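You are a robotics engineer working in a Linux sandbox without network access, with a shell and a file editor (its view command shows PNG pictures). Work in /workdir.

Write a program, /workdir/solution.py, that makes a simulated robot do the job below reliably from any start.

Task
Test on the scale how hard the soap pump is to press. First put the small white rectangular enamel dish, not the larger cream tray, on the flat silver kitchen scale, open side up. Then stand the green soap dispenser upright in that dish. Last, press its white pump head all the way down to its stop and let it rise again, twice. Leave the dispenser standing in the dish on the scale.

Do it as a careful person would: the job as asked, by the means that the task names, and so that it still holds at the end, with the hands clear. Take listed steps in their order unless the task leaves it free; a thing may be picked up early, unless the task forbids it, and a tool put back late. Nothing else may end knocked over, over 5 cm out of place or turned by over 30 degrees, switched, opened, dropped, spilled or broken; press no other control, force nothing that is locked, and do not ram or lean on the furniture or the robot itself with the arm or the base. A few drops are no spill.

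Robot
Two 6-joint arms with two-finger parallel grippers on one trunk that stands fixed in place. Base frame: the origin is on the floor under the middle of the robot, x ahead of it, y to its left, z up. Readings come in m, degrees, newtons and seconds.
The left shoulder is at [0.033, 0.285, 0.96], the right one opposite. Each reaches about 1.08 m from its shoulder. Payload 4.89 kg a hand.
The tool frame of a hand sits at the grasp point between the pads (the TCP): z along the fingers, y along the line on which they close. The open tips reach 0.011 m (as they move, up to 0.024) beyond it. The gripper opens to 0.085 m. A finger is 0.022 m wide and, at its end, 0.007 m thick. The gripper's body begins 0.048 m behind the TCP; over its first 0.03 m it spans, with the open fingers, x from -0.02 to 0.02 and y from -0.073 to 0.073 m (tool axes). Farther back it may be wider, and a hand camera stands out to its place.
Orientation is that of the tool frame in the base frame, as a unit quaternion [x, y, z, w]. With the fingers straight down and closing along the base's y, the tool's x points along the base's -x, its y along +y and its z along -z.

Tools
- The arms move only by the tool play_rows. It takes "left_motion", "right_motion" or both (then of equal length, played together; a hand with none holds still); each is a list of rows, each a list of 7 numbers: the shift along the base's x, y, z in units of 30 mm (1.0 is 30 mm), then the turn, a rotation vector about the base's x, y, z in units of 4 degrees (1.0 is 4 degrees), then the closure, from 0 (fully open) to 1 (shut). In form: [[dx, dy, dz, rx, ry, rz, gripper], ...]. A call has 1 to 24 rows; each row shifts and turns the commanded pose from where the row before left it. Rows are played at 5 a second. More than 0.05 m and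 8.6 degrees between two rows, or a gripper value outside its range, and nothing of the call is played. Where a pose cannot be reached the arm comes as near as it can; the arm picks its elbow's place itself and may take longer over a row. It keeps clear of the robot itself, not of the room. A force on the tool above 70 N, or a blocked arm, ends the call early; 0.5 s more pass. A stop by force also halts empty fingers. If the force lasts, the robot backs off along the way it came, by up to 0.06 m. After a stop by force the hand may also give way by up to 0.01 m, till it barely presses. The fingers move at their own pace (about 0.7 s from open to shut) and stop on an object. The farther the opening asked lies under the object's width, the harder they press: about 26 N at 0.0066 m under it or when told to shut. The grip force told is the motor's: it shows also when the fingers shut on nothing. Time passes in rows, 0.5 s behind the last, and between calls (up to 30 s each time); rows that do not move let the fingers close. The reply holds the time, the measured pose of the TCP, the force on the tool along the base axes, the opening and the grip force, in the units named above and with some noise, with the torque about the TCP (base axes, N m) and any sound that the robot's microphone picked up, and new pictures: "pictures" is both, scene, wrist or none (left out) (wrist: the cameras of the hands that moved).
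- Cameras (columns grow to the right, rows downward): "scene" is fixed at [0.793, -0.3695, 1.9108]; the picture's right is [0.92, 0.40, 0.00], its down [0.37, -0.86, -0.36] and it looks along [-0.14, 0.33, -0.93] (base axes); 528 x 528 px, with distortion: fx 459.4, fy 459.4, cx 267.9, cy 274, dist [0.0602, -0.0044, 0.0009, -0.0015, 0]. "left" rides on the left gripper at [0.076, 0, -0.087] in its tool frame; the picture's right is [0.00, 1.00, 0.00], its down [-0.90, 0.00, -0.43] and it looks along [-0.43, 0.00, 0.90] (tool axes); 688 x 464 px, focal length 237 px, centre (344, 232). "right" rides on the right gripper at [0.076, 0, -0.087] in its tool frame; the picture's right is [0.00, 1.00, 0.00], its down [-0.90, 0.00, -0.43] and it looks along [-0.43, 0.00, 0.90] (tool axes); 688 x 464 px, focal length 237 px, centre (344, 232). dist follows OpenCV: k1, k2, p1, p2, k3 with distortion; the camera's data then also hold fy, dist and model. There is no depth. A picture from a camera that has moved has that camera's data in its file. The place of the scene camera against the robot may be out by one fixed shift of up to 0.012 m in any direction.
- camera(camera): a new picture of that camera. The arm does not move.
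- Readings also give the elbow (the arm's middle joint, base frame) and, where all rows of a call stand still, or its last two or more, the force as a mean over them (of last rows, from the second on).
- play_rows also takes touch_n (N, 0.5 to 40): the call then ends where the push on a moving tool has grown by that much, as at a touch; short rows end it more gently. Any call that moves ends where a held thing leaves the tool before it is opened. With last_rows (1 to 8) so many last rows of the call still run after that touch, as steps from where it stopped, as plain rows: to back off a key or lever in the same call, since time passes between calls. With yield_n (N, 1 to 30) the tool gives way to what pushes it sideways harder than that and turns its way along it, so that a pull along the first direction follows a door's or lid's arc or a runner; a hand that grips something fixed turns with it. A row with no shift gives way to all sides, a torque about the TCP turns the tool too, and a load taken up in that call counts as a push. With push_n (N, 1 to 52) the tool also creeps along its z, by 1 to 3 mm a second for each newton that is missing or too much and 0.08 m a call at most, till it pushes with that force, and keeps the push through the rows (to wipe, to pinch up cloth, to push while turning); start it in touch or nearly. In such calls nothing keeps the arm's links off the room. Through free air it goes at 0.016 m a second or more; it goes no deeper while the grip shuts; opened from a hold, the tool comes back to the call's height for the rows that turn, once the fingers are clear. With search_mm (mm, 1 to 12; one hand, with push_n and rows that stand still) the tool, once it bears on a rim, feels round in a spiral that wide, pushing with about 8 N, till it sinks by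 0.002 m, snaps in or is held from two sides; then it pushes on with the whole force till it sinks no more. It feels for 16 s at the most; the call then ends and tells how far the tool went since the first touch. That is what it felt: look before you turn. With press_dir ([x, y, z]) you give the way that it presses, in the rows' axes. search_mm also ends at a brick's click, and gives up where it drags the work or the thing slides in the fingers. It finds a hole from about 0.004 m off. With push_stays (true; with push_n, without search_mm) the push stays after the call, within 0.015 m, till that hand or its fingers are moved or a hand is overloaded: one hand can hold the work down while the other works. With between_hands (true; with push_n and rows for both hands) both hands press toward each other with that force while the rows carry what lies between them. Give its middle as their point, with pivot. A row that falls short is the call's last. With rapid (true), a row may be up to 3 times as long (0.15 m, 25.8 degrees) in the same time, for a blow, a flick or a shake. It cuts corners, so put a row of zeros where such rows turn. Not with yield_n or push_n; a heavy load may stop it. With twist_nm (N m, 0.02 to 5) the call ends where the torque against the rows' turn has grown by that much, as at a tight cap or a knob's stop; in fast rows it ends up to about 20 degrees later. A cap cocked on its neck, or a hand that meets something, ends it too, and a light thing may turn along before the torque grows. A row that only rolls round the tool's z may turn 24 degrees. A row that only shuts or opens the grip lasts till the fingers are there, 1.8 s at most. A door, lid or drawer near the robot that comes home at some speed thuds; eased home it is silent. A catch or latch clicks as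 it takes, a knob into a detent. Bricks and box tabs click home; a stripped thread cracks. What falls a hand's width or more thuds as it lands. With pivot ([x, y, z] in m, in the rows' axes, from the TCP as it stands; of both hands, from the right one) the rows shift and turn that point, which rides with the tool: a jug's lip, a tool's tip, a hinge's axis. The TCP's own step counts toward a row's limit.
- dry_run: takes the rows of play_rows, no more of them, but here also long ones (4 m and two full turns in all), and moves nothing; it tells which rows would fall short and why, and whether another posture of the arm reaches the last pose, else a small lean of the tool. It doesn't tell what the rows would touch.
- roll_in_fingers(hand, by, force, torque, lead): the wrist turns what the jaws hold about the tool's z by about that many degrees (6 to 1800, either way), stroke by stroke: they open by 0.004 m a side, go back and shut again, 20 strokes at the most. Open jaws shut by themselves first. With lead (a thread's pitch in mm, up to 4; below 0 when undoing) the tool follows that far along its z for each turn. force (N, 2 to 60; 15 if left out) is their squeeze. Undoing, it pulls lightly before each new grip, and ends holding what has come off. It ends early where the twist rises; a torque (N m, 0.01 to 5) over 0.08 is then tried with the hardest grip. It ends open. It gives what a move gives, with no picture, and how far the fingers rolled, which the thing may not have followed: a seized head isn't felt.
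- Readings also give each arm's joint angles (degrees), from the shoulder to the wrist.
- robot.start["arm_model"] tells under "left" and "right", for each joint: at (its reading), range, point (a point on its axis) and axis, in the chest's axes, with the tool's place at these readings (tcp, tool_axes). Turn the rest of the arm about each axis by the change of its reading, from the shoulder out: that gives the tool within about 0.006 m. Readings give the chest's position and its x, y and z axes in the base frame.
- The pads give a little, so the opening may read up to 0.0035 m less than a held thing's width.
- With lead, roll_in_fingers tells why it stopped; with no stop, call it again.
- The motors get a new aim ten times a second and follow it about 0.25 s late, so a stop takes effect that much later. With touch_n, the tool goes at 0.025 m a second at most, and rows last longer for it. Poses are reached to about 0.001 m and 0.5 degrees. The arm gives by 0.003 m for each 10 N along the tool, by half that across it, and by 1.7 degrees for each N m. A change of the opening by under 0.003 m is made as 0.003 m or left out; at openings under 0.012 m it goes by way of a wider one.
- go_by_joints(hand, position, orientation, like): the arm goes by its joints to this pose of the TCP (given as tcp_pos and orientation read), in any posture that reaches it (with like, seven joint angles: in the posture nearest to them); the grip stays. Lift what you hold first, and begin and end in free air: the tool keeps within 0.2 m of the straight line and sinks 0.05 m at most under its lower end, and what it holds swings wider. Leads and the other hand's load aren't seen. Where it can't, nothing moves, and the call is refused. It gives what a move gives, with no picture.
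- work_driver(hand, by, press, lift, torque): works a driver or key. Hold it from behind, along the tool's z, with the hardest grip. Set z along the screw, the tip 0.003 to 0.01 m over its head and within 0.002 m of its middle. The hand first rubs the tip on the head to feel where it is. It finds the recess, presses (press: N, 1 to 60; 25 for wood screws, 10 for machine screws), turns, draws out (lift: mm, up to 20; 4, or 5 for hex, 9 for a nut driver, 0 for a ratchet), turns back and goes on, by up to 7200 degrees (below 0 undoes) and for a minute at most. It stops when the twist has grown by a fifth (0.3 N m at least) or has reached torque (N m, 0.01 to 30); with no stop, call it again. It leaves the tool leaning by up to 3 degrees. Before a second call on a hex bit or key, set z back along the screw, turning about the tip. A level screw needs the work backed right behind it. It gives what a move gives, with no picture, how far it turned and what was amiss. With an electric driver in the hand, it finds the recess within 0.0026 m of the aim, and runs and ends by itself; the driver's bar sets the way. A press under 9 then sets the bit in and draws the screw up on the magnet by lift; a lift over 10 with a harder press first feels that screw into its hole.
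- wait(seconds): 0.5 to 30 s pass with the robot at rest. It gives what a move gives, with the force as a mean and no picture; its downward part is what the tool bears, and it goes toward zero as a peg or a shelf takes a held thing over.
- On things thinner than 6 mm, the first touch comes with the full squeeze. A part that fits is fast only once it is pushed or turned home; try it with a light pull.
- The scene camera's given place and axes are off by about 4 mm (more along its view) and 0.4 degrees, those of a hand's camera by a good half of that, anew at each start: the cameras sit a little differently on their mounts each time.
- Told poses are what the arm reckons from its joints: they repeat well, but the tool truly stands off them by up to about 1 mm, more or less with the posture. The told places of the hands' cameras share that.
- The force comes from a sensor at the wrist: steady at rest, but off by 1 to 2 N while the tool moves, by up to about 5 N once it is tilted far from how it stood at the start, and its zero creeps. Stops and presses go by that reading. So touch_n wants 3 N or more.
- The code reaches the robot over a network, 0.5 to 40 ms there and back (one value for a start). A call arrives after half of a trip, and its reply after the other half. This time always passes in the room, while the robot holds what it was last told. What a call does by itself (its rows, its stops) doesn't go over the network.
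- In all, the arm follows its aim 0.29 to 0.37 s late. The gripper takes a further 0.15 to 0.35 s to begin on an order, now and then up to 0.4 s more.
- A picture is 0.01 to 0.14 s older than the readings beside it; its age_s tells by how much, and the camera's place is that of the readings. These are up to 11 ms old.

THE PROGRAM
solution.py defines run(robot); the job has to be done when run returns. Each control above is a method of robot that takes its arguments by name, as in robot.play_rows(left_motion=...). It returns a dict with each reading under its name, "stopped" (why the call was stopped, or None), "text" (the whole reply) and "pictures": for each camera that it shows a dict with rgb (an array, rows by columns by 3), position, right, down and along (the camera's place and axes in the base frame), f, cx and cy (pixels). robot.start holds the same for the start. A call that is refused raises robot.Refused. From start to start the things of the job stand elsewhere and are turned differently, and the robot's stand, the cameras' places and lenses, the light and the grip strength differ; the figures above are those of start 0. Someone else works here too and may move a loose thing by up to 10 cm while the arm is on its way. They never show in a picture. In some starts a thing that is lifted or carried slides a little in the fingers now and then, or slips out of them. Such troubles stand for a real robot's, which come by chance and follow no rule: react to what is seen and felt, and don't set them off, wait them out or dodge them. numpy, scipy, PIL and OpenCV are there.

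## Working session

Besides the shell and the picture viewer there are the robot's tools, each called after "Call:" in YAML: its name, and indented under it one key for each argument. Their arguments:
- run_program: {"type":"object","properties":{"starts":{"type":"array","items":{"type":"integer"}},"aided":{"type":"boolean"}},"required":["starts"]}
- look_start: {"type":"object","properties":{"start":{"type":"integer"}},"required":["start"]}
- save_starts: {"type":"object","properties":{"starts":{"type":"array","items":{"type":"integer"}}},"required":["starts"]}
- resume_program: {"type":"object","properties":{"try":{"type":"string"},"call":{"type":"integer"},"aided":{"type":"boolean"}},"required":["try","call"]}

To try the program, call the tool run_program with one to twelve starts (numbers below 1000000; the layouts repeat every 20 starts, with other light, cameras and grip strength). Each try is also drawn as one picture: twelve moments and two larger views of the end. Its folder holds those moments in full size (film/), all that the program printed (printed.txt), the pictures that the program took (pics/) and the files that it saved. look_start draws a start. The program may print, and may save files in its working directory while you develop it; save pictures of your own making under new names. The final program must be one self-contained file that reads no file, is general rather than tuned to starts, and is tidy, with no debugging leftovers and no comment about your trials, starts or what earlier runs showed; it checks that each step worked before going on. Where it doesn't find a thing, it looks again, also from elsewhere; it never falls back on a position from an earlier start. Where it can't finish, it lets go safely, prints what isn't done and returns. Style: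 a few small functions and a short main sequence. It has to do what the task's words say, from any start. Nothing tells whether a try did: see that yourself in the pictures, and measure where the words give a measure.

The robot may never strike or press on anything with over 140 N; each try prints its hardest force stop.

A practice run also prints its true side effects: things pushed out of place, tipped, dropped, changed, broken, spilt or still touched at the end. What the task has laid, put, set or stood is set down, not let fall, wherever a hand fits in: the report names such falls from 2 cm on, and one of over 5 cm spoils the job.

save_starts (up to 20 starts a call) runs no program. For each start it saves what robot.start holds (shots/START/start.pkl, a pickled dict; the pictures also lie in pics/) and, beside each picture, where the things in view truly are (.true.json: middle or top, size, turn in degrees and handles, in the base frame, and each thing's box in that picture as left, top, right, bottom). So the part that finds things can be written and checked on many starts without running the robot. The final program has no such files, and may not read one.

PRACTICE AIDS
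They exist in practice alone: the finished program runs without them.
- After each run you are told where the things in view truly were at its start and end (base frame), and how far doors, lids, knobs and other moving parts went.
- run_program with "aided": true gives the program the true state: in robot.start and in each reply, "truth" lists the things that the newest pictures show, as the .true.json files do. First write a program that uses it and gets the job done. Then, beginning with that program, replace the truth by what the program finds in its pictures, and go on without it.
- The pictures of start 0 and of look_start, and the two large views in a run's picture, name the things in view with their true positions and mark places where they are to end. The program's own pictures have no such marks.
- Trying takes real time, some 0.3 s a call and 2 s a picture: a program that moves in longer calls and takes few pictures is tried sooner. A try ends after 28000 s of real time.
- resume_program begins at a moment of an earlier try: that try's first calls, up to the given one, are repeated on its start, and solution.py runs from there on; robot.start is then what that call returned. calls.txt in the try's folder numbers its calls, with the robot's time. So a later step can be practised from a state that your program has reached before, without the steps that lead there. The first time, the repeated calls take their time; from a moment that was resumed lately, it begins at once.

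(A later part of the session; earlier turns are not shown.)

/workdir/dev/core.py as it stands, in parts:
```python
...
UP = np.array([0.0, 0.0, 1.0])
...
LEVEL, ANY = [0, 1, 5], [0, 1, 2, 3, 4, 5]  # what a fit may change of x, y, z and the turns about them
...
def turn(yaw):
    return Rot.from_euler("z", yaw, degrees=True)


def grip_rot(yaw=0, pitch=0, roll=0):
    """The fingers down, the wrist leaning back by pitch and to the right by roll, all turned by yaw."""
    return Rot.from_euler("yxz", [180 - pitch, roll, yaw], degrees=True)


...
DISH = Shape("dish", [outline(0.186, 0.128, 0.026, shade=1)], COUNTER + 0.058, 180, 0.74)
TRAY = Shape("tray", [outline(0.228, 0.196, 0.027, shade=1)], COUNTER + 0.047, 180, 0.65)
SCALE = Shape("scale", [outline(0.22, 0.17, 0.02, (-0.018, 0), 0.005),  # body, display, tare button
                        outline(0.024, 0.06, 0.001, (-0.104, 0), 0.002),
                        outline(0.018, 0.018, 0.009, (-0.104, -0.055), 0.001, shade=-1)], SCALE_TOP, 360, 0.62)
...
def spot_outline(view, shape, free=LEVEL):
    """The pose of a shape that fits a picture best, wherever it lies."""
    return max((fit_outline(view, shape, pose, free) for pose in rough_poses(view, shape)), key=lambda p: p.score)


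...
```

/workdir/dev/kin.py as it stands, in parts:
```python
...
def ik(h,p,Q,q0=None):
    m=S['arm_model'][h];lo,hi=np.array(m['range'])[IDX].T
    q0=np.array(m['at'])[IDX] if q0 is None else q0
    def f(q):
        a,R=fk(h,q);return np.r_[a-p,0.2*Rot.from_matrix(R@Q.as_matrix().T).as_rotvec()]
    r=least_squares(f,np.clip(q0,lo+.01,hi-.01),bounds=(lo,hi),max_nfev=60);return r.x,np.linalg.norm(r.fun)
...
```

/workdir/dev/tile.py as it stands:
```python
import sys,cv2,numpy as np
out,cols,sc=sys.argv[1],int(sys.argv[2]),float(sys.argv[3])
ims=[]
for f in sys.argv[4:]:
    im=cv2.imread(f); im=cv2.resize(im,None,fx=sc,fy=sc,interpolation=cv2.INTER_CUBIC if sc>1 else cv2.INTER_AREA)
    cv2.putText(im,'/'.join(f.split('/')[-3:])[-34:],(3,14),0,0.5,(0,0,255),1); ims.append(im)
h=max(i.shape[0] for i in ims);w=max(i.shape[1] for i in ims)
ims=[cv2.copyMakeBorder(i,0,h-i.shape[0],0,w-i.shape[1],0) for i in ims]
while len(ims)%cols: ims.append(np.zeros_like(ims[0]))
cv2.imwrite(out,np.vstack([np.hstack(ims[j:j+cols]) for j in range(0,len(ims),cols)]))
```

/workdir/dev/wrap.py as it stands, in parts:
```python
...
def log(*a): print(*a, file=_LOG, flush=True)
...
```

View /workdir/runs/009_start2/film.png

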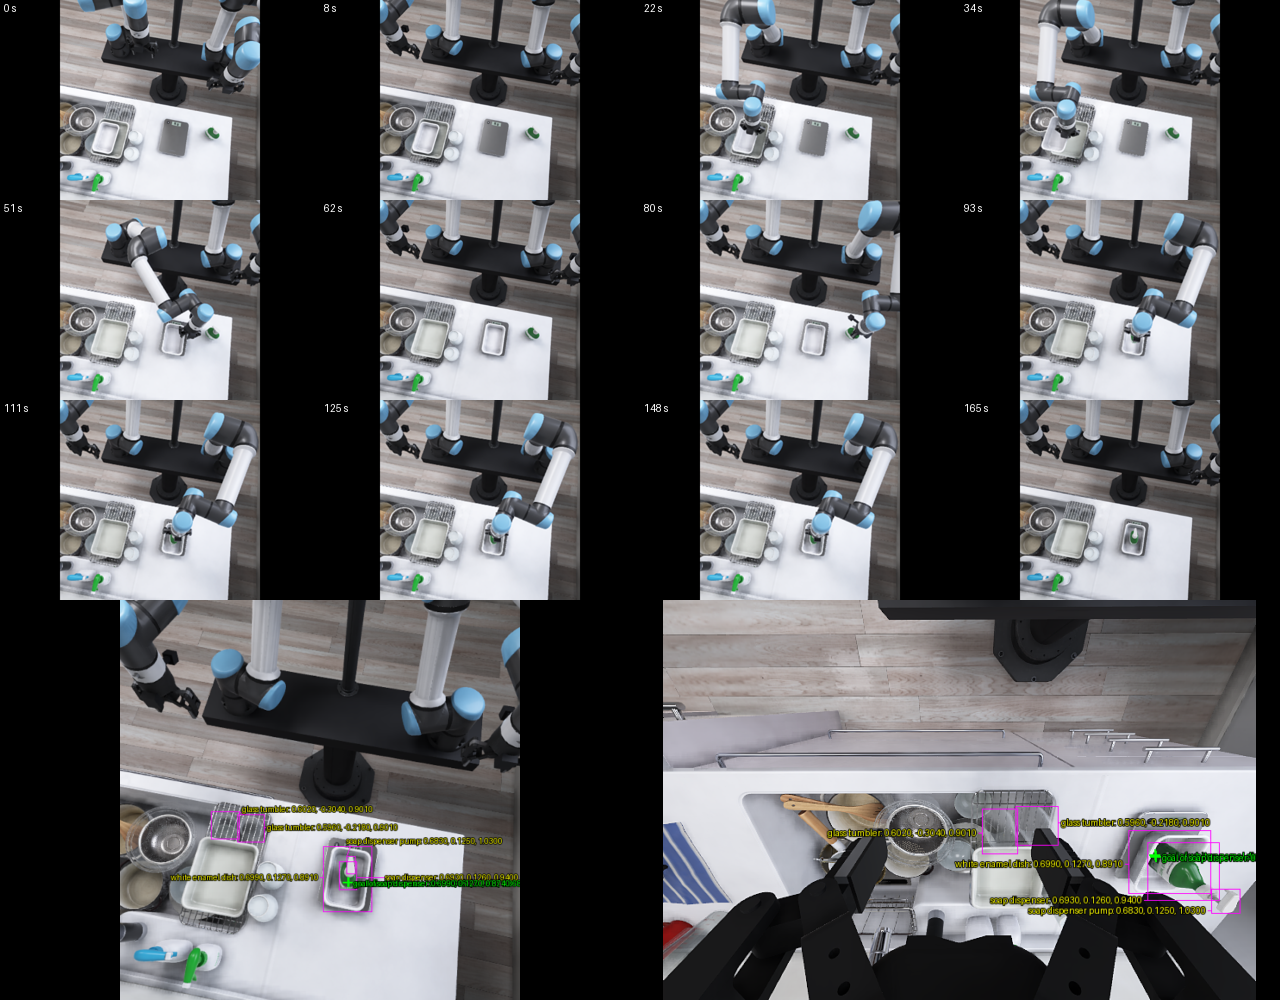

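Call:
run_program:
  starts: [1,3,5,6,8,9,10,11,12,13,14,15]
  aided: true

```text
start 1: the program ran to its end; ended at 157 s after 83 calls; force stops 0; side effects: none; picture: runs/010_start1/film.png
truly, at the start (base frame, m): white enamel dish middle [0.77, -0.293, 0.883], turned -91.0 degrees; kitchen scale pan top [0.698, 0.13, 0.868], turned -90.0 degrees; soap dispenser middle [0.762, 0.279, 0.918], turned 136.0 degrees; soap dispenser pump middle [0.769, 0.272, 1.008], slid to -0.0 (shut 0.0, open 0.013); glass tumbler middle [0.596, -0.218, 0.901], turned -90.0 degrees; glass tumbler middle [0.603, -0.304, 0.901], turned -90.0 degrees; kitchen scale tare button middle [0.594, 0.075, 0.869], slid to -0.0 (shut 0.0, open 0.002); tall white cup middle [0.736, -0.115, 0.909], turned -90.0 degrees; kitchen scale middle [0.68, 0.13, 0.859], turned -90.0 degrees
truly, at the end (base frame, m): white enamel dish middle [0.7, 0.125, 0.891], turned -90.0 degrees; kitchen scale pan top [0.698, 0.13, 0.868], turned -90.0 degrees; soap dispenser middle [0.7, 0.125, 0.94], turned 174.0 degrees; soap dispenser pump middle [0.71, 0.124, 1.03], slid to -0.0 (shut 0.0, open 0.013); glass tumbler middle [0.603, -0.304, 0.901], turned -90.0 degrees; glass tumbler middle [0.596, -0.218, 0.901], turned -90.0 degrees
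truly, parts that move: soap dispenser pump slides from 0 (shut) to 13 (open) mm: -0 at the start, -0 to 13 on the way, -0 at the end; kitchen scale tare button slides from 0 (shut) to 2 (open) mm: -0 at the start, -0 to -0 on the way, -0 at the end; top linen unit drawer slides from 0 (shut) to 495 (open) mm: 0 at the start, 0 to 0 on the way, 0 at the end; blue spray trigger turns from 0 (shut) to 20 (open) degrees: -0 at the start, -0 to -0 on the way, -0 at the end; green spray trigger turns from 0 (shut) to 20 (open) degrees: -0 at the start, -0 to -0 on the way, -0 at the end; tap spout turns from 0 (shut) to -55 (open) degrees: 0 at the start, 0 to 0 on the way, 0 at the end; tap lever turns from 0 (shut) to 50 (open) degrees: 0 at the start, 0 to 0 on the way, 0 at the end; warm water key slides from 0 (shut) to 3 (open) mm: -0 at the start, -0 to -0 on the way, -0 at the end
Done. The pump reached its stop at no more than 16 N.

start 3: the program ran to its end; ended at 169 s after 85 calls; force stops 0; side effects: none; picture: runs/010_start3/film.png
truly, at the start (base frame, m): white enamel dish middle [0.72, -0.293, 0.883], turned -91.0 degrees; kitchen scale pan top [0.648, 0.13, 0.868], turned -90.0 degrees; soap dispenser middle [0.688, 0.396, 0.918], turned -57.0 degrees; soap dispenser pump middle [0.683, 0.404, 1.008], slid to -0.0 (shut 0.0, open 0.013); glass tumbler middle [0.546, -0.218, 0.901], turned -90.0 degrees; glass tumbler middle [0.552, -0.304, 0.901], turned -90.0 degrees; kitchen scale tare button middle [0.544, 0.075, 0.869], slid to -0.0 (shut 0.0, open 0.002); tall white cup middle [0.686, -0.115, 0.909], turned -90.0 degrees
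truly, at the end (base frame, m): white enamel dish middle [0.651, 0.126, 0.891], turned -90.0 degrees; kitchen scale pan top [0.648, 0.13, 0.868], turned -90.0 degrees; soap dispenser middle [0.647, 0.127, 0.94], turned -7.0 degrees; soap dispenser pump middle [0.637, 0.128, 1.03], slid to -0.0 (shut 0.0, open 0.013); glass tumbler middle [0.552, -0.304, 0.901], turned -90.0 degrees; glass tumbler middle [0.546, -0.218, 0.901], turned -90.0 degrees; tap spout middle [0.81, -0.526, 1.194], turned to 0.0 degrees (shut 0.0, open -55.0)
truly, parts that move: soap dispenser pump slides from 0 (shut) to 13 (open) mm: -0 at the start, -0 to 13 on the way, -0 at the end; kitchen scale tare button slides from 0 (shut) to 2 (open) mm: -0 at the start, -0 to -0 on the way, -0 at the end; top linen unit drawer slides from 0 (shut) to 495 (open) mm: 0 at the start, 0 to 0 on the way, 0 at the end; blue spray trigger turns from 0 (shut) to 20 (open) degrees: -0 at the start, -0 to -0 on the way, -0 at the end; water heat dial turns from 0 (shut) to 120 (open) degrees: 0 at the start, 0 to 0 on the way, 0 at the end; rinse water key slides from 0 (shut) to 3 (open) mm: -0 at the start, -0 to -0 on the way, -0 at the end; second linen unit drawer slides from 0 (shut) to 495 (open) mm: 0 at the start, 0 to 0 on the way, 0 at the end; tap spout turns from 0 (shut) to -55 (open) degrees: 0 at the start, 0 to 0 on the way, 0 at the end
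Done. The pump reached its stop at no more than 20 N.

start 5: the program ran to its end; ended at 163 s after 85 calls; force stops 0; side effects: none; picture: runs/010_start5/film.png
truly, at the start (base frame, m): white enamel dish middle [0.77, -0.393, 0.883], turned -91.0 degrees; kitchen scale pan top [0.698, 0.03, 0.868], turned -90.0 degrees; soap dispenser middle [0.703, 0.289, 0.918], turned 67.0 degrees; soap dispenser pump middle [0.699, 0.28, 1.008], slid to -0.0 (shut 0.0, open 0.013); glass tumbler middle [0.596, -0.318, 0.901], turned -90.0 degrees; glass tumbler middle [0.602, -0.404, 0.901], turned -90.0 degrees; tall white cup middle [0.736, -0.215, 0.909], turned -90.0 degrees; kitchen scale tare button middle [0.594, -0.025, 0.869], slid to -0.0 (shut 0.0, open 0.002); kitchen scale middle [0.68, 0.03, 0.859], turned -90.0 degrees
truly, at the end (base frame, m): white enamel dish middle [0.699, 0.028, 0.891], turned -90.0 degrees; kitchen scale pan top [0.698, 0.03, 0.868], turned -90.0 degrees; soap dispenser middle [0.701, 0.029, 0.94], turned 3.0 degrees; soap dispenser pump middle [0.691, 0.029, 1.03], slid to -0.0 (shut 0.0, open 0.013); glass tumbler middle [0.602, -0.404, 0.901], turned -90.0 degrees; glass tumbler middle [0.596, -0.318, 0.901], turned -90.0 degrees
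truly, parts that move: soap dispenser pump slides from 0 (shut) to 13 (open) mm: -0 at the start, -0 to 13 on the way, -0 at the end; kitchen scale tare button slides from 0 (shut) to 2 (open) mm: -0 at the start, -0 to -0 on the way, -0 at the end; top linen unit drawer slides from 0 (shut) to 495 (open) mm: 0 at the start, 0 to 0 on the way, 0 at the end; blue spray trigger turns from 0 (shut) to 20 (open) degrees: -0 at the start, -0 to -0 on the way, -0 at the end; water heat dial turns from 0 (shut) to 120 (open) degrees: 0 at the start, 0 to 0 on the way, 0 at the end; green spray trigger turns from 0 (shut) to 20 (open) degrees: -0 at the start, -0 to -0 on the way, -0 at the end; tap spout turns from 0 (shut) to -55 (open) degrees: 0 at the start, 0 to 0 on the way, 0 at the end; warm water key slides from 0 (shut) to 3 (open) mm: -0 at the start, -0 to -0 on the way, -0 at the end
Done. The pump reached its stop at no more than 20 N.

start 6: the program ran to its end; ended at 159 s after 84 calls; force stops 0; side effects: none; picture: runs/010_start6/film.png
truly, at the start (base frame, m): white enamel dish middle [0.77, -0.343, 0.883], turned -91.0 degrees; kitchen scale pan top [0.698, 0.08, 0.868], turned -90.0 degrees; soap dispenser middle [0.584, 0.326, 0.918], turned -56.0 degrees; soap dispenser pump middle [0.579, 0.334, 1.008], slid to -0.0 (shut 0.0, open 0.013); glass tumbler middle [0.596, -0.268, 0.901], turned -90.0 degrees; glass tumbler middle [0.602, -0.354, 0.901], turned -90.0 degrees
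truly, at the end (base frame, m): white enamel dish middle [0.699, 0.075, 0.891], turned -90.0 degrees; kitchen scale pan top [0.698, 0.08, 0.868], turned -90.0 degrees; soap dispenser middle [0.697, 0.071, 0.94], turned 1.0 degrees; soap dispenser pump middle [0.687, 0.071, 1.03], slid to -0.0 (shut 0.0, open 0.013); glass tumbler middle [0.602, -0.354, 0.901], turned -90.0 degrees; glass tumbler middle [0.596, -0.268, 0.901], turned -90.0 degrees
truly, parts that move: soap dispenser pump slides from 0 (shut) to 13 (open) mm: -0 at the start, -0 to 13 on the way, -0 at the end; kitchen scale tare button slides from 0 (shut) to 2 (open) mm: -0 at the start, -0 to -0 on the way, -0 at the end; top linen unit drawer slides from 0 (shut) to 495 (open) mm: 0 at the start, 0 to 0 on the way, 0 at the end; tap spout turns from 0 (shut) to -55 (open) degrees: 0 at the start, 0 to 0 on the way, 0 at the end; blue spray trigger turns from 0 (shut) to 20 (open) degrees: -0 at the start, -0 to -0 on the way, -0 at the end; tap lever turns from 0 (shut) to 50 (open) degrees: 0 at the start, 0 to 0 on the way, 0 at the end; warm water key slides from 0 (shut) to 3 (open) mm: -0 at the start, -0 to -0 on the way, -0 at the end; rinse water key slides from 0 (shut) to 3 (open) mm: -0 at the start, -0 to -0 on the way, -0 at the end
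Done. The pump reached its stop at no more than 16 N.

start 8: the program ran to its end; ended at 205 s after 109 calls; force stops 0; side effects: none; picture: runs/010_start8/film.png
truly, at the start (base frame, m): white enamel dish middle [0.72, -0.393, 0.883], turned -91.0 degrees; kitchen scale pan top [0.648, 0.03, 0.868], turned -90.0 degrees; soap dispenser middle [0.842, 0.21, 0.918], turned -122.0 degrees; soap dispenser pump middle [0.847, 0.218, 1.008], slid to -0.0 (shut 0.0, open 0.013); kitchen scale tare button middle [0.544, -0.025, 0.869], slid to -0.0 (shut 0.0, open 0.002)
truly, at the end (base frame, m): white enamel dish middle [0.649, 0.027, 0.891], turned -90.0 degrees; kitchen scale pan top [0.648, 0.03, 0.868], turned -90.0 degrees; soap dispenser middle [0.651, 0.028, 0.94], turned 178.0 degrees; soap dispenser pump middle [0.661, 0.028, 1.03], slid to -0.0 (shut 0.0, open 0.013); glass tumbler middle [0.553, -0.404, 0.901], turned -90.0 degrees; glass tumbler middle [0.546, -0.318, 0.901], turned -90.0 degrees
truly, parts that move: soap dispenser pump slides from 0 (shut) to 13 (open) mm: -0 at the start, -0 to 13 on the way, -0 at the end; kitchen scale tare button slides from 0 (shut) to 2 (open) mm: -0 at the start, -0 to -0 on the way, -0 at the end; top linen unit drawer slides from 0 (shut) to 495 (open) mm: 0 at the start, 0 to 0 on the way, 0 at the end; blue spray trigger turns from 0 (shut) to 20 (open) degrees: -0 at the start, -0 to -0 on the way, -0 at the end; tap spout turns from 0 (shut) to -55 (open) degrees: 0 at the start, 0 to 0 on the way, 0 at the end; tap lever turns from 0 (shut) to 50 (open) degrees: 0 at the start, 0 to 0 on the way, 0 at the end; warm water key slides from 0 (shut) to 3 (open) mm: -0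 at the start, -0 to -0 on the way, -0 at the end; pure water key slides from 0 (shut) to 3 (open) mm: -0 at the start, -0 to -0 on the way, -0 at the end
Setback: the dispenser slid off its collar.
Done. The pump reached its stop at no more than 16 N.

start 9: the program ran to its end; ended at 164 s after 83 calls; force stops 0; side effects: none; picture: runs/010_start9/film.png
truly, at the start (base frame, m): white enamel dish middle [0.77, -0.343, 0.883], turned -91.0 degrees; kitchen scale pan top [0.698, 0.08, 0.868], turned -90.0 degrees; soap dispenser middle [0.77, 0.28, 0.918], turned -158.0 degrees; soap dispenser pump middle [0.779, 0.283, 1.008], slid to -0.0 (shut 0.0, open 0.013); glass tumbler middle [0.596, -0.268, 0.901], turned -90.0 degrees; glass tumbler middle [0.602, -0.354, 0.901], turned -90.0 degrees; tall white cup middle [0.736, -0.165, 0.909], turned -90.0 degrees; wire draining rack middle [0.723, -0.32, 0.853], turned -90.0 degrees; cream enamel tray middle [0.767, -0.318, 0.877], turned -89.0 degrees
truly, at the end (base frame, m): white enamel dish middle [0.7, 0.08, 0.891], turned -91.0 degrees; kitchen scale pan top [0.698, 0.08, 0.868], turned -90.0 degrees; soap dispenser middle [0.704, 0.083, 0.94], turned -178.0 degrees; soap dispenser pump middle [0.714, 0.083, 1.03], slid to -0.0 (shut 0.0, open 0.013); glass tumbler middle [0.602, -0.354, 0.901], turned -90.0 degrees; glass tumbler middle [0.596, -0.268, 0.901], turned -90.0 degrees
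truly, parts that move: soap dispenser pump slides from 0 (shut) to 13 (open) mm: -0 at the start, -0 to 13 on the way, -0 at the end; kitchen scale tare button slides from 0 (shut) to 2 (open) mm: -0 at the start, -0 to -0 on the way, -0 at the end; top linen unit drawer slides from 0 (shut) to 495 (open) mm: 0 at the start, 0 to 0 on the way, 0 at the end; blue spray trigger turns from 0 (shut) to 20 (open) degrees: -0 at the start, -0 to -0 on the way, -0 at the end; water heat dial turns from 0 (shut) to 120 (open) degrees: 0 at the start, 0 to 0 on the way, 0 at the end; tap spout turns from 0 (shut) to -55 (open) degrees: 0 at the start, 0 to 0 on the way, 0 at the end; rinse water key slides from 0 (shut) to 3 (open) mm: -0 at the start, -0 to -0 on the way, -0 at the end; warm water key slides from 0 (shut) to 3 (open) mm: -0 at the start, -0 to -0 on the way, -0 at the end
Done. The pump reached its stop at no more than 16 N.

start 10: the program ran to its end; ended at 163 s after 83 calls; force stops 0; side effects: none; picture: runs/010_start10/film.png
truly, at the start (base frame, m): white enamel dish middle [0.77, -0.293, 0.883], turned -91.0 degrees; kitchen scale pan top [0.698, 0.13, 0.868], turned -90.0 degrees; soap dispenser middle [0.857, 0.246, 0.918], turned 36.0 degrees; soap dispenser pump middle [0.849, 0.24, 1.008], slid to -0.0 (shut 0.0, open 0.013); glass tumbler middle [0.596, -0.218, 0.901], turned -90.0 degrees; kitchen scale tare button middle [0.594, 0.075, 0.869], slid to -0.0 (shut 0.0, open 0.002); glass tumbler middle [0.602, -0.304, 0.901], turned -90.0 degrees; tall white cup middle [0.736, -0.115, 0.909], turned -90.0 degrees; kitchen scale middle [0.68, 0.13, 0.859], turned -90.0 degrees
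truly, at the end (base frame, m): white enamel dish middle [0.7, 0.126, 0.891], turned -90.0 degrees; kitchen scale pan top [0.698, 0.13, 0.868], turned -90.0 degrees; soap dispenser middle [0.698, 0.124, 0.94], turned 3.0 degrees; soap dispenser pump middle [0.688, 0.124, 1.03], slid to -0.0 (shut 0.0, open 0.013); glass tumbler middle [0.602, -0.304, 0.901], turned -90.0 degrees; glass tumbler middle [0.596, -0.218, 0.901], turned -90.0 degrees
truly, parts that move: soap dispenser pump slides from 0 (shut) to 13 (open) mm: -0 at the start, -0 to 13 on the way, -0 at the end; kitchen scale tare button slides from 0 (shut) to 2 (open) mm: -0 at the start, -0 to -0 on the way, -0 at the end; top linen unit drawer slides from 0 (shut) to 495 (open) mm: 0 at the start, 0 to 0 on the way, 0 at the end; blue spray trigger turns from 0 (shut) to 20 (open) degrees: -0 at the start, -0 to -0 on the way, -0 at the end; tap spout turns from 0 (shut) to -55 (open) degrees: 0 at the start, 0 to 0 on the way, 0 at the end; tap lever turns from 0 (shut) to 50 (open) degrees: 0 at the start, 0 to 0 on the way, 0 at the end; warm water key slides from 0 (shut) to 3 (open) mm: -0 at the start, -0 to -0 on the way, -0 at the end; rinse water key slides from 0 (shut) to 3 (open) mm: -0 at the start, -0 to -0 on the way, -0 at the end
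Done. The pump reached its stop at no more than 16 N.

start 11: the program ran to its end; ended at 165 s after 84 calls; force stops 0; side effects: none; picture: runs/010_start11/film.png
truly, at the start (base frame, m): white enamel dish middle [0.82, -0.393, 0.883], turned -91.0 degrees; kitchen scale pan top [0.748, 0.03, 0.868], turned -90.0 degrees; soap dispenser middle [0.715, 0.342, 0.918], turned 57.0 degrees; soap dispenser pump middle [0.71, 0.334, 1.008], slid to -0.0 (shut 0.0, open 0.013); glass tumbler middle [0.646, -0.318, 0.901], turned -90.0 degrees
truly, at the end (base frame, m): white enamel dish middle [0.751, 0.026, 0.891], turned -90.0 degrees; kitchen scale pan top [0.748, 0.03, 0.868], turned -90.0 degrees; soap dispenser middle [0.746, 0.027, 0.94], turned 4.0 degrees; soap dispenser pump middle [0.737, 0.026, 1.03], slid to -0.0 (shut 0.0, open 0.013); glass tumbler middle [0.652, -0.404, 0.901], turned -90.0 degrees; glass tumbler middle [0.646, -0.318, 0.901], turned -90.0 degrees
truly, parts that move: soap dispenser pump slides from 0 (shut) to 13 (open) mm: -0 at the start, -0 to 13 on the way, -0 at the end; kitchen scale tare button slides from 0 (shut) to 2 (open) mm: -0 at the start, -0 to -0 on the way, -0 at the end; top linen unit drawer slides from 0 (shut) to 495 (open) mm: 0 at the start, 0 to 0 on the way, 0 at the end; blue spray trigger turns from 0 (shut) to 20 (open) degrees: -0 at the start, -0 to -0 on the way, -0 at the end; green spray trigger turns from 0 (shut) to 20 (open) degrees: -0 at the start, -0 to -0 on the way, -0 at the end; tap spout turns from 0 (shut) to -55 (open) degrees: 0 at the start, 0 to 0 on the way, 0 at the end; tap lever turns from 0 (shut) to 50 (open) degrees: 0 at the start, 0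 to 0 on the way, 0 at the end; warm water key slides from 0 (shut) to 3 (open) mm: -0 at the start, -0 to -0 on the way, -0 at the end
Done. The pump reached its stop at no more than 16 N.

start 12: the program ran to its end; ended at 170 s after 86 calls; force stops 0; side effects: none; picture: runs/010_start12/film.png
truly, at the start (base frame, m): white enamel dish middle [0.77, -0.343, 0.883], turned -91.0 degrees; kitchen scale pan top [0.698, 0.08, 0.868], turned -90.0 degrees; soap dispenser middle [0.767, 0.403, 0.918], turned -71.0 degrees; soap dispenser pump middle [0.764, 0.412, 1.008], slid to -0.0 (shut 0.0, open 0.013); glass tumbler middle [0.596, -0.268, 0.901], turned -90.0 degrees; glass tumbler middle [0.603, -0.354, 0.901], turned -90.0 degrees; kitchen scale tare button middle [0.594, 0.025, 0.869], slid to -0.0 (shut 0.0, open 0.002); tall white cup middle [0.736, -0.165, 0.909], turned -90.0 degrees
truly, at the end (base frame, m): white enamel dish middle [0.7, 0.074, 0.891], turned -90.0 degrees; kitchen scale pan top [0.698, 0.08, 0.868], turned -90.0 degrees; soap dispenser middle [0.697, 0.072, 0.94], turned -1.0 degrees; soap dispenser pump middle [0.687, 0.073, 1.03], slid to -0.0 (shut 0.0, open 0.013); glass tumbler middle [0.603, -0.354, 0.901], turned -90.0 degrees; glass tumbler middle [0.596, -0.268, 0.901], turned -90.0 degrees
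truly, parts that move: soap dispenser pump slides from 0 (shut) to 13 (open) mm: -0 at the start, -0 to 13 on the way, -0 at the end; kitchen scale tare button slides from 0 (shut) to 2 (open) mm: -0 at the start, -0 to -0 on the way, -0 at the end; top linen unit drawer slides from 0 (shut) to 495 (open) mm: 0 at the start, 0 to 0 on the way, 0 at the end; blue spray trigger turns from 0 (shut) to 20 (open) degrees: -0 at the start, -0 to -0 on the way, -0 at the end; tap spout turns from 0 (shut) to -55 (open) degrees: 0 at the start, 0 to 0 on the way, 0 at the end; tap lever turns from 0 (shut) to 50 (open) degrees: 0 at the start, 0 to 0 on the way, 0 at the end; warm water key slides from 0 (shut) to 3 (open) mm: -0 at the start, -0 to -0 on the way, -0 at the end; rinse water key slides from 0 (shut) to 3 (open) mm: -0 at the start, -0 to -0 on the way, -0 at the end
Done. The pump reached its stop at no more than 20 N.

start 13: the program ran to its end; ended at 168 s after 86 calls; force stops 0; side effects: none; picture: runs/010_start13/film.png
truly, at the start (base frame, m): white enamel dish middle [0.72, -0.343, 0.883], turned -91.0 degrees; kitchen scale pan top [0.648, 0.08, 0.868], turned -90.0 degrees; soap dispenser middle [0.496, 0.352, 0.918], turned 129.0 degrees; soap dispenser pump middle [0.502, 0.344, 1.008], slid to -0.0 (shut 0.0, open 0.013); glass tumbler middle [0.546, -0.268, 0.901], turned -90.0 degrees
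truly, at the end (base frame, m): white enamel dish middle [0.65, 0.074, 0.891], turned -90.0 degrees; kitchen scale pan top [0.648, 0.08, 0.868], turned -90.0 degrees; soap dispenser middle [0.649, 0.075, 0.94], turned 175.0 degrees; soap dispenser pump middle [0.659, 0.074, 1.03], slid to -0.0 (shut 0.0, open 0.013); glass tumbler middle [0.552, -0.354, 0.901], turned -90.0 degrees; glass tumbler middle [0.546, -0.268, 0.901], turned -90.0 degrees; tap spout middle [0.81, -0.576, 1.194], turned to 0.0 degrees (shut 0.0, open -55.0)
truly, parts that move: soap dispenser pump slides from 0 (shut) to 13 (open) mm: -0 at the start, -0 to 13 on the way, -0 at the end; tap spout turns from 0 (shut) to -55 (open) degrees: 0 at the start, 0 to 0 on the way, 0 at the end; kitchen scale tare button slides from 0 (shut) to 2 (open) mm: -0 at the start, -0 to -0 on the way, -0 at the end; top linen unit drawer slides from 0 (shut) to 495 (open) mm: 0 at the start, 0 to 0 on the way, 0 at the end; blue spray trigger turns from 0 (shut) to 20 (open) degrees: -0 at the start, -0 to -0 on the way, -0 at the end; tap lever turns from 0 (shut) to 50 (open) degrees: 0 at the start, 0 to 0 on the way, 0 at the end; warm water key slides from 0 (shut) to 3 (open) mm: -0 at the start, -0 to -0 on the way, -0 at the end; rinse water key slides from 0 (shut) to 3 (open) mm: -0 at the start, -0 to -0 on the way, -0 at the end
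Done. The pump reached its stop at no more than 20 N.

start 14: the program ran to its end; ended at 160 s after 85 calls; force stops 0; side effects: none; picture: runs/010_start14/film.png
truly, at the start (base frame, m): white enamel dish middle [0.77, -0.393, 0.883], turned -91.0 degrees; kitchen scale pan top [0.698, 0.03, 0.868], turned -90.0 degrees; soap dispenser middle [0.538, 0.291, 0.918], turned -39.0 degrees; soap dispenser pump middle [0.53, 0.297, 1.008], slid to -0.0 (shut 0.0, open 0.013); glass tumbler middle [0.596, -0.318, 0.901], turned -90.0 degrees; glass tumbler middle [0.603, -0.404, 0.901], turned -90.0 degrees; tall white cup middle [0.736, -0.215, 0.909], turned -90.0 degrees; wire draining rack middle [0.723, -0.37, 0.853], turned -90.0 degrees; kitchen scale tare button middle [0.594, -0.025, 0.869], slid to -0.0 (shut 0.0, open 0.002); cream enamel tray middle [0.767, -0.368, 0.877], turned -89.0 degrees
truly, at the end (base frame, m): white enamel dish middle [0.699, 0.026, 0.891], turned -90.0 degrees; kitchen scale pan top [0.698, 0.03, 0.868], turned -90.0 degrees; soap dispenser middle [0.696, 0.025, 0.94], turned -4.0 degrees; soap dispenser pump middle [0.686, 0.025, 1.03], slid to -0.0 (shut 0.0, open 0.013); glass tumbler middle [0.602, -0.404, 0.901], turned -90.0 degrees; glass tumbler middle [0.596, -0.318, 0.901], turned -90.0 degrees
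truly, parts that move: soap dispenser pump slides from 0 (shut) to 13 (open) mm: -0 at the start, -0 to 13 on the way, -0 at the end; kitchen scale tare button slides from 0 (shut) to 2 (open) mm: -0 at the start, -0 to -0 on the way, -0 at the end; top linen unit drawer slides from 0 (shut) to 495 (open) mm: 0 at the start, 0 to 0 on the way, 0 at the end; tap spout turns from 0 (shut) to -55 (open) degrees: 0 at the start, 0 to 0 on the way, 0 at the end; blue spray trigger turns from 0 (shut) to 20 (open) degrees: -0 at the start, -0 to -0 on the way, -0 at the end; tap lever turns from 0 (shut) to 50 (open) degrees: 0 at the start, 0 to 0 on the way, 0 at the end; warm water key slides from 0 (shut) to 3 (open) mm: -0 at the start, -0 to -0 on the way, -0 at the end; rinse water key slides from 0 (shut) to 3 (open) mm: -0 at the start, -0 to -0 on the way, -0 at the end
Done. The pump reached its stop at no more than 20 N.

start 15: the program ran to its end; ended at 164 s after 85 calls; force stops 0; side effects: none; picture: runs/010_start15/film.png
truly, at the start (base frame, m): white enamel dish middle [0.72, -0.343, 0.883], turned -91.0 degrees; kitchen scale pan top [0.648, 0.08, 0.868], turned -90.0 degrees; soap dispenser middle [0.487, 0.359, 0.918], turned 54.0 degrees; soap dispenser pump middle [0.481, 0.351, 1.008], slid to -0.0 (shut 0.0, open 0.013); glass tumbler middle [0.546, -0.268, 0.901], turned -90.0 degrees; kitchen scale middle [0.63, 0.08, 0.859], turned -90.0 degrees; kitchen scale tare button middle [0.544, 0.025, 0.869], slid to -0.0 (shut 0.0, open 0.002); glass tumbler middle [0.552, -0.354, 0.901], turned -90.0 degrees; tall white cup middle [0.686, -0.165, 0.909], turned -90.0 degrees
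truly, at the end (base frame, m): white enamel dish middle [0.65, 0.077, 0.891], turned -90.0 degrees; kitchen scale pan top [0.648, 0.08, 0.868], turned -90.0 degrees; soap dispenser middle [0.649, 0.076, 0.94], turned 4.0 degrees; soap dispenser pump middle [0.639, 0.075, 1.03], slid to -0.0 (shut 0.0, open 0.013); glass tumbler middle [0.552, -0.354, 0.901], turned -90.0 degrees; glass tumbler middle [0.546, -0.268, 0.901], turned -90.0 degrees; tap spout middle [0.81, -0.576, 1.194], turned to 0.0 degrees (shut 0.0, open -55.0)
truly, parts that move: soap dispenser pump slides from 0 (shut) to 13 (open) mm: -0 at the start, -0 to 13 on the way, -0 at the end; kitchen scale tare button slides from 0 (shut) to 2 (open) mm: -0 at the start, -0 to -0 on the way, -0 at the end; tap spout turns from 0 (shut) to -55 (open) degrees: 0 at the start, 0 to 0 on the way, 0 at the end; top linen unit drawer slides from 0 (shut) to 495 (open) mm: 0 at the start, 0 to 0 on the way, 0 at the end; blue spray trigger turns from 0 (shut) to 20 (open) degrees: -0 at the start, -0 to -0 on the way, -0 at the end; warm water key slides from 0 (shut) to 3 (open) mm: -0 at the start, -0 to -0 on the way, -0 at the end; rinse water key slides from 0 (shut) to 3 (open) mm: -0 at the start, -0 to -0 on the way, -0 at the end; second linen unit drawer slides from 0 (shut) to 495 (open) mm: 0 at the start, 0 to 0 on the way, 0 at the end
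Done. The pump reached its stop at no more than 20 N.
```

```bash
cd /workdir/runs; cat > ../dev/summ.py <<'E'
import sys,glob,re,numpy as np
S={}
for d in sorted(sum([glob.glob(p) for p in sys.argv[1:]],[])):
    L=open(d+'/log.txt').read().splitlines();o=d.split('/')[-1]
    for l in L:
        m=re.match(r'\s*(\d+) \d+s (\w) \[(.*?)\] F \[(.*?)\] g (\S+) \{.touch_n.: 4',l)
        if m:o+=f' | {m[2]} z{m[3].split()[-1]} g{m[5]}'
        if l.startswith('!!!!'):o+=' '+l[3:60]
        if 'held thing' in l:o+=' LEFT@'+l[:4]
        m=re.match(r'\s+(\w+) (\w+) \[.*? t(\d+) s([\d.-]+)( ERR \[(.*?)\])?',l)
        if m: S.setdefault((m[1],m[2],prev if m[1]=='spot_outline' else ''),[]).append((float(m[4]),int(m[3]),np.abs(eval(m[6] or '0,0')).max()))
        if ' pic ' in l: prev=l.split()[2]
    print(o)
for k,v in S.items():
    v=np.array(v);print(k,len(v),'score',v[:,0].min(),np.median(v[:,0]),'tilt',v[:,1].max(),'err',v[:,2].max())
E
python3 ../dev/summ.py '009*' '010*'; sed -n '/dry/,/!!!!/p' 010_start8/log.txt | head -22 | cut -c1-150
```

```text
009_start0 | r z906 g0.0031 ! the dispenser slid off its collar | l z1013 g0.022 | l z996 g0.0304
009_start2 | r z905 g0.003 | l z1000 g0.0304
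009_start4 | r z903 g0.0032 | l z996 g0.0304
009_start7 | r z915 g0.0032 | l z1013 g0.0302
010_start1 | r z902 g0.0032 | l z996 g0.0304
010_start10 | r z902 g0.0033 | l z996 g0.0303
010_start11 | r z901 g0.0031 | l z996 g0.0305
010_start12 | r z905 g0.0033 | l z996 g0.0304
010_start13 | r z910 g0.0032 | l z996 g0.0304
010_start14 | r z904 g0.0031 | l z995 g0.0303
010_start15 | r z904 g0.0032 | l z996 g0.0304
010_start3 | r z905 g0.0031 | l z999 g0.0305
010_start5 | r z899 g0.0032 | l z995 g0.0304
010_start6 | r z908 g0.0032 | l z1011 g0.0307
010_start8 | r z915 g0.0036 ! the dispenser slid off its collar | l z1012 g0.022 | l z995 g0.0304
010_start9 | r z899 g0.0032 | l z996 g0.0304
('spot_outline', 'scale', 'scene') 16 score 0.59 0.725 tilt 0.0 err 23.0
('spot_outline', 'scale', 'right') 16 score 0.67 0.825 tilt 0.0 err 6.0
('spot_outline', 'dish', 'scene') 18 score 0.75 0.935 tilt 0.0 err 19.0
('spot_outline', 'dish', 'right') 34 score 0.8 0.95 tilt 2.0 err 5.0
('spot_outline', 'tray', 'right') 16 score 0.55 0.77 tilt 0.0 err 0.0
('fit_outline', 'dish', '') 16 score 0.81 0.835 tilt 1.0 err 5.0
('spot_dispenser', 'bottle', '') 50 score 0.77 0.87 tilt 0.0 err 5.0
('refit_dispenser', 'bottle', '') 50 score 0.75 0.845 tilt 0.0 err 3.0
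('spot_outline', 'dish', 'left') 16 score 0.79 0.835 tilt 2.0 err 5.0
 33 dry every row is in reach
 34 68s l [838, 210, 1079] F [-0.5, -0.2, -0.1] g 0.0852   
 35 70s l [839, 209, 1049] F [-0.3, 0.0, 0.2] g 0.0852   
 36 pic left B [0.842, 0.21, 0.918] -122.0 0 D [0.649, 0.027, 0.891] -90.0 0
      refit_dispenser bottle [841, 207, 850] h59 t0 s0.92 ERR [-1, -3, 0] y1 tt0
 37 72s l [839, 209, 1049] F [-0.4, 0.4, -0.1] g 0.0644   
 38 76s l [841, 208, 974] F [-0.1, -0.2, -0.1] g 0.0644 {'touch_n': 6}  
 39 78s l [842, 208, 974] F [-0.3, 1.3, 0.2] g 0.0304   
 40 80s l [841, 208, 1014] F [0.3, 0.0, 0.0] g 0.0236   
 41 83s l [788, 158, 1014] F [1.0, 0.5, 0.8] g 0.022   
!!!! the dispenser slid off its collar
 59 dry every row is in reach
 60 116s l [794, 156, 1080] F [-0.3, 0.1, 0.8] g 0.0852   
 61 117s l [794, 155, 1049] F [0.2, 0.0, -0.1] g 0.0852   
 62 pic left B [0.797, 0.156, 0.918] -179.0 0 D [0.649, 0.027, 0.891] -90.0 0
      refit_dispenser bottle [794, 155, 850] h3 t0 s0.93 ERR [-3, -1, 0] y2 tt0
 63 119s l [794, 155, 1049] F [0.2, 0.1, -0.2] g 0.0644   
 64 124s l [794, 156, 974] F [-0.1, 0.6, 0.3] g 0.0644 {'touch_n': 6}  
 65 126s l [794, 156, 974] F [-0.8, 0.9, 0.5] g 0.0304   
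 66 128s l [794, 156, 1013] F [-0.1, 0.6, -3.2] g 0.0304   
 67 130s l [794, 156, 1078] F [0.3, -0.1, -2.8] g 0.0304   
 68 135s l [647, 29, 1078] F [0.6, 0.4, -3.0] g 0.0304   
```

```bash
cd /workdir/dev; python3 - <<'E'
from kin import *
from core import grip_rot,turn,UP
m=S['arm_model']['left'];print(m['range'],m['at'])
def path(b,az,hold=55):
    a=turn(az).apply([1,0,0]);foot=np.array([*b,0.875])-0.06*a
    q=None;worst=0
    def mv(p0,R0,p1,R1,q,n=6):
        w=0
        for s in np.linspace(0,1,n+1)[1:]:
            q,e=ik('left',p0+(p1-p0)*s,Rot.from_rotvec((R1*R0.inv()).as_rotvec()*s)*R0,q);w=max(w,e)
        return q,w
    p0,R0=np.array([b[0]-0.045,b[1],1.09]),grip_rot(0,15);q,_=ik('left',p0,R0)
    for s in np.linspace(0,1,9):
        F=Rot.from_euler('yz',[90*(1-s),az*(1-np.clip((s-.25)/.75,0,1))],degrees=True)
        p1=foot+0.04*s*a+F.apply(UP)*0.1275;R1=F*grip_rot(0,hold)
        q,e=mv(p0,R0,p1,R1,q,6 if s==0 else 2);worst=max(worst,e);p0,R0=p1,R1
    return round(worst*1000)
for b in [(0.5,0.3),(0.65,0.1),(0.7,0.25),(0.75,0.0),(0.85,0.25)]:
    print(b,[(az,path(b,az)) for az in (-178,-160,-135,-90,-45,0,45,90,135,160,178)])
E
```

```text
[[-170.0, 170.0], [-95.0, 112.0], [0.0, 0.0], [2.0, 164.0], [-66.0, 273.0], [-170.0, 170.0], [-175.0, 175.0]] [11.21, -10.58, 0.0, 84.12, 73.49, 89.96, 11.06]
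(0.5, 0.3) [(-178, 12), (-160, 0), (-135, 0), (-90, 0), (-45, 0), (0, 0), (45, 0), (90, 0), (135, 0), (160, 0), (178, 0)]
(0.65, 0.1) [(-178, 0), (-160, 0), (-135, 0), (-90, 0), (-45, 0), (0, 0), (45, 0), (90, 0), (135, 0), (160, 4), (178, 70)]
(0.7, 0.25) [(-178, 0), (-160, 0), (-135, 0), (-90, 0), (-45, 0), (0, 0), (45, 0), (90, 0), (135, 0), (160, 0), (178, 19)]
(0.75, 0.0) [(-178, 0), (-160, 0), (-135, 0), (-90, 15), (-45, 71), (0, 59), (45, 0), (90, 0), (135, 0), (160, 22), (178, 89)]
(0.85, 0.25) [(-178, 0), (-160, 0), (-135, 0), (-90, 0), (-45, 55), (0, 73), (45, 22), (90, 0), (135, 0), (160, 0), (178, 18)]
```

```bash
cd /workdir/runs; grep -H "spot_outline scale\|spot_outline tray" 0{09,10}*/log.txt | awk '{print $1,$3,$9}' | paste - - - ; python3 ../dev/tile.py /tmp/a.png 4 0.5 $(for d in 0{09,10}*; do ls $d/pics/*right.png | sed -n 2p; done)
```

```text
009_start0/log.txt: scale s0.59	009_start0/log.txt: scale s0.76	009_start0/log.txt: tray s0.78
009_start2/log.txt: scale s0.71	009_start2/log.txt: scale s0.85	009_start2/log.txt: tray s0.81
009_start4/log.txt: scale s0.73	009_start4/log.txt: scale s0.83	009_start4/log.txt: tray s0.65
009_start7/log.txt: scale s0.79	009_start7/log.txt: scale s0.84	009_start7/log.txt: tray s0.81
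010_start1/log.txt: scale s0.72	010_start1/log.txt: scale s0.76	010_start1/log.txt: tray s0.71
010_start10/log.txt: scale s0.65	010_start10/log.txt: scale s0.84	010_start10/log.txt: tray s0.79
010_start11/log.txt: scale s0.71	010_start11/log.txt: scale s0.79	010_start11/log.txt: tray s0.76
010_start12/log.txt: scale s0.75	010_start12/log.txt: scale s0.88	010_start12/log.txt: tray s0.75
010_start13/log.txt: scale s0.68	010_start13/log.txt: scale s0.84	010_start13/log.txt: tray s0.55
010_start14/log.txt: scale s0.74	010_start14/log.txt: scale s0.87	010_start14/log.txt: tray s0.62
010_start15/log.txt: scale s0.78	010_start15/log.txt: scale s0.81	010_start15/log.txt: tray s0.78
010_start3/log.txt: scale s0.69	010_start3/log.txt: scale s0.87	010_start3/log.txt: tray s0.57
010_start5/log.txt: scale s0.75	010_start5/log.txt: scale s0.81	010_start5/log.txt: tray s0.84
010_start6/log.txt: scale s0.80	010_start6/log.txt: scale s0.78	010_start6/log.txt: tray s0.78
010_start8/log.txt: scale s0.66	010_start8/log.txt: scale s0.82	010_start8/log.txt: tray s0.82
010_start9/log.txt: scale s0.77	010_start9/log.txt: scale s0.67	010_start9/log.txt: tray s0.62
```

View /tmp/a.png

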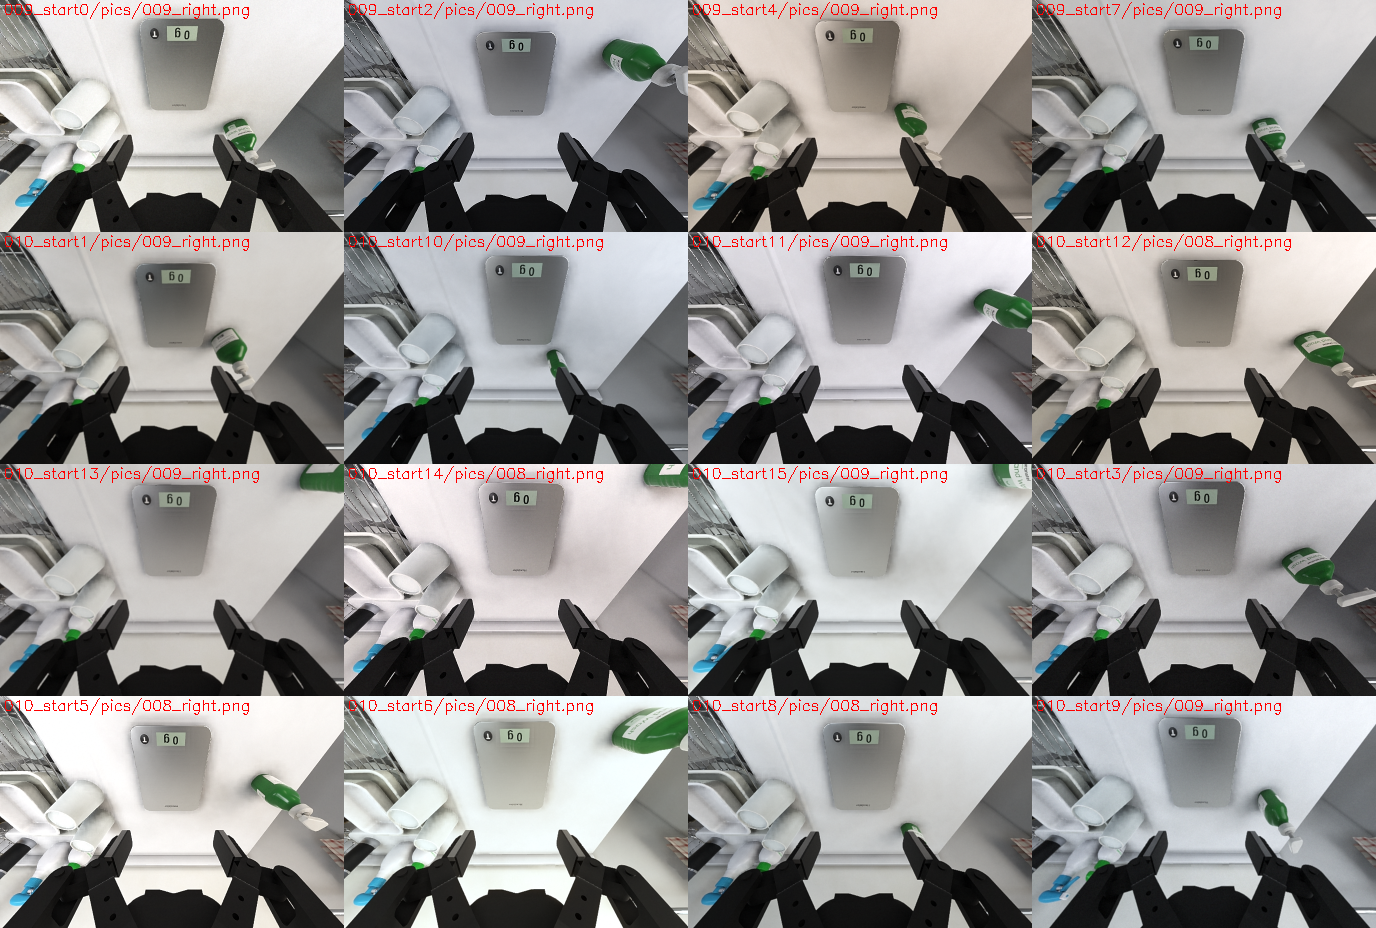

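```bash
cd /workdir/dev; cat > t10.py <<'E'
from core import *;from data import *
import sys
F4=[0,1,2,5]
R={}
def add(k,v):R.setdefault(k,[]).append(v)
for d in sorted(glob.glob('/workdir/runs/009*')+glob.glob('/workdir/runs/010*')):
    r=[rec(f) for f in sorted(glob.glob(d+'/rec_*_right.pkl'))[:4]]
    l=[rec(f) for f in sorted(glob.glob(d+'/rec_*_left.pkl'))]
    pan=np.array(r[0]['truth']['kitchen scale pan']['top'])
    for n,fr in (('L',LEVEL),('4',F4)):
        p=spot_outline(r[0],SCALE,fr);add('scale empty'+n,(p.score,*(p.pos-pan)*1000))
        p=spot_outline(r[3],SCALE,fr);add('scale+dish'+n,(p.score,*(p.pos-pan)*1000))
        p=spot_outline(l[-3],SCALE,fr);add('scale+all'+n,(p.score,*(p.pos-pan)*1000))
        p=spot_outline(r[1],TRAY,fr);add('tray'+n,(p.score,*(p.pos-pan-[0.069,-0.398,0.029])*1000))
    p=spot_outline(r[1],SCALE,F4);add('FALSE scale at tray',(p.score,0,0,0))
    p=spot_outline(r[0],DISH,ANY);add('FALSE dish at scale',(p.score,*(p.pos-pan)*1000))
    p=spot_outline(r[3],TRAY,F4);add('FALSE tray at scale',(p.score,*(p.pos-pan)*1000))
for k,v in R.items():
    v=np.array(v);print(k,'score',np.round(np.percentile(v[:,0],[0,20,50,100]),2),'err',np.round(np.abs(v[:,1:]).max(0)))
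E
python3 t10.py
```

```text
scale emptyL score [0.67 0.78 0.82 0.88] err [6. 4. 0.]
scale+dishL score [0.59 0.67 0.72 0.78] err [12. 12.  0.]
scale+allL score [0.46 0.7  0.72 0.79] err [ 99. 401.   0.]
trayL score [0.55 0.62 0.77 0.84] err [5. 2. 0.]
scale empty4 score [0.81 0.84 0.87 0.91] err [6. 4. 6.]
scale+dish4 score [0.63 0.68 0.72 0.8 ] err [ 6.  4. 12.]
scale+all4 score [0.47 0.72 0.74 0.79] err [ 96. 410.   9.]
tray4 score [0.75 0.79 0.81 0.85] err [6. 3. 4.]
FALSE scale at tray score [0.43 0.45 0.48 0.51] err [0. 0. 0.]
FALSE dish at scale score [0.15 0.3  0.48 0.6 ] err [317. 423. 176.]
FALSE tray at scale score [0.34 0.4  0.42 0.48] err [197. 197.  40.]
```

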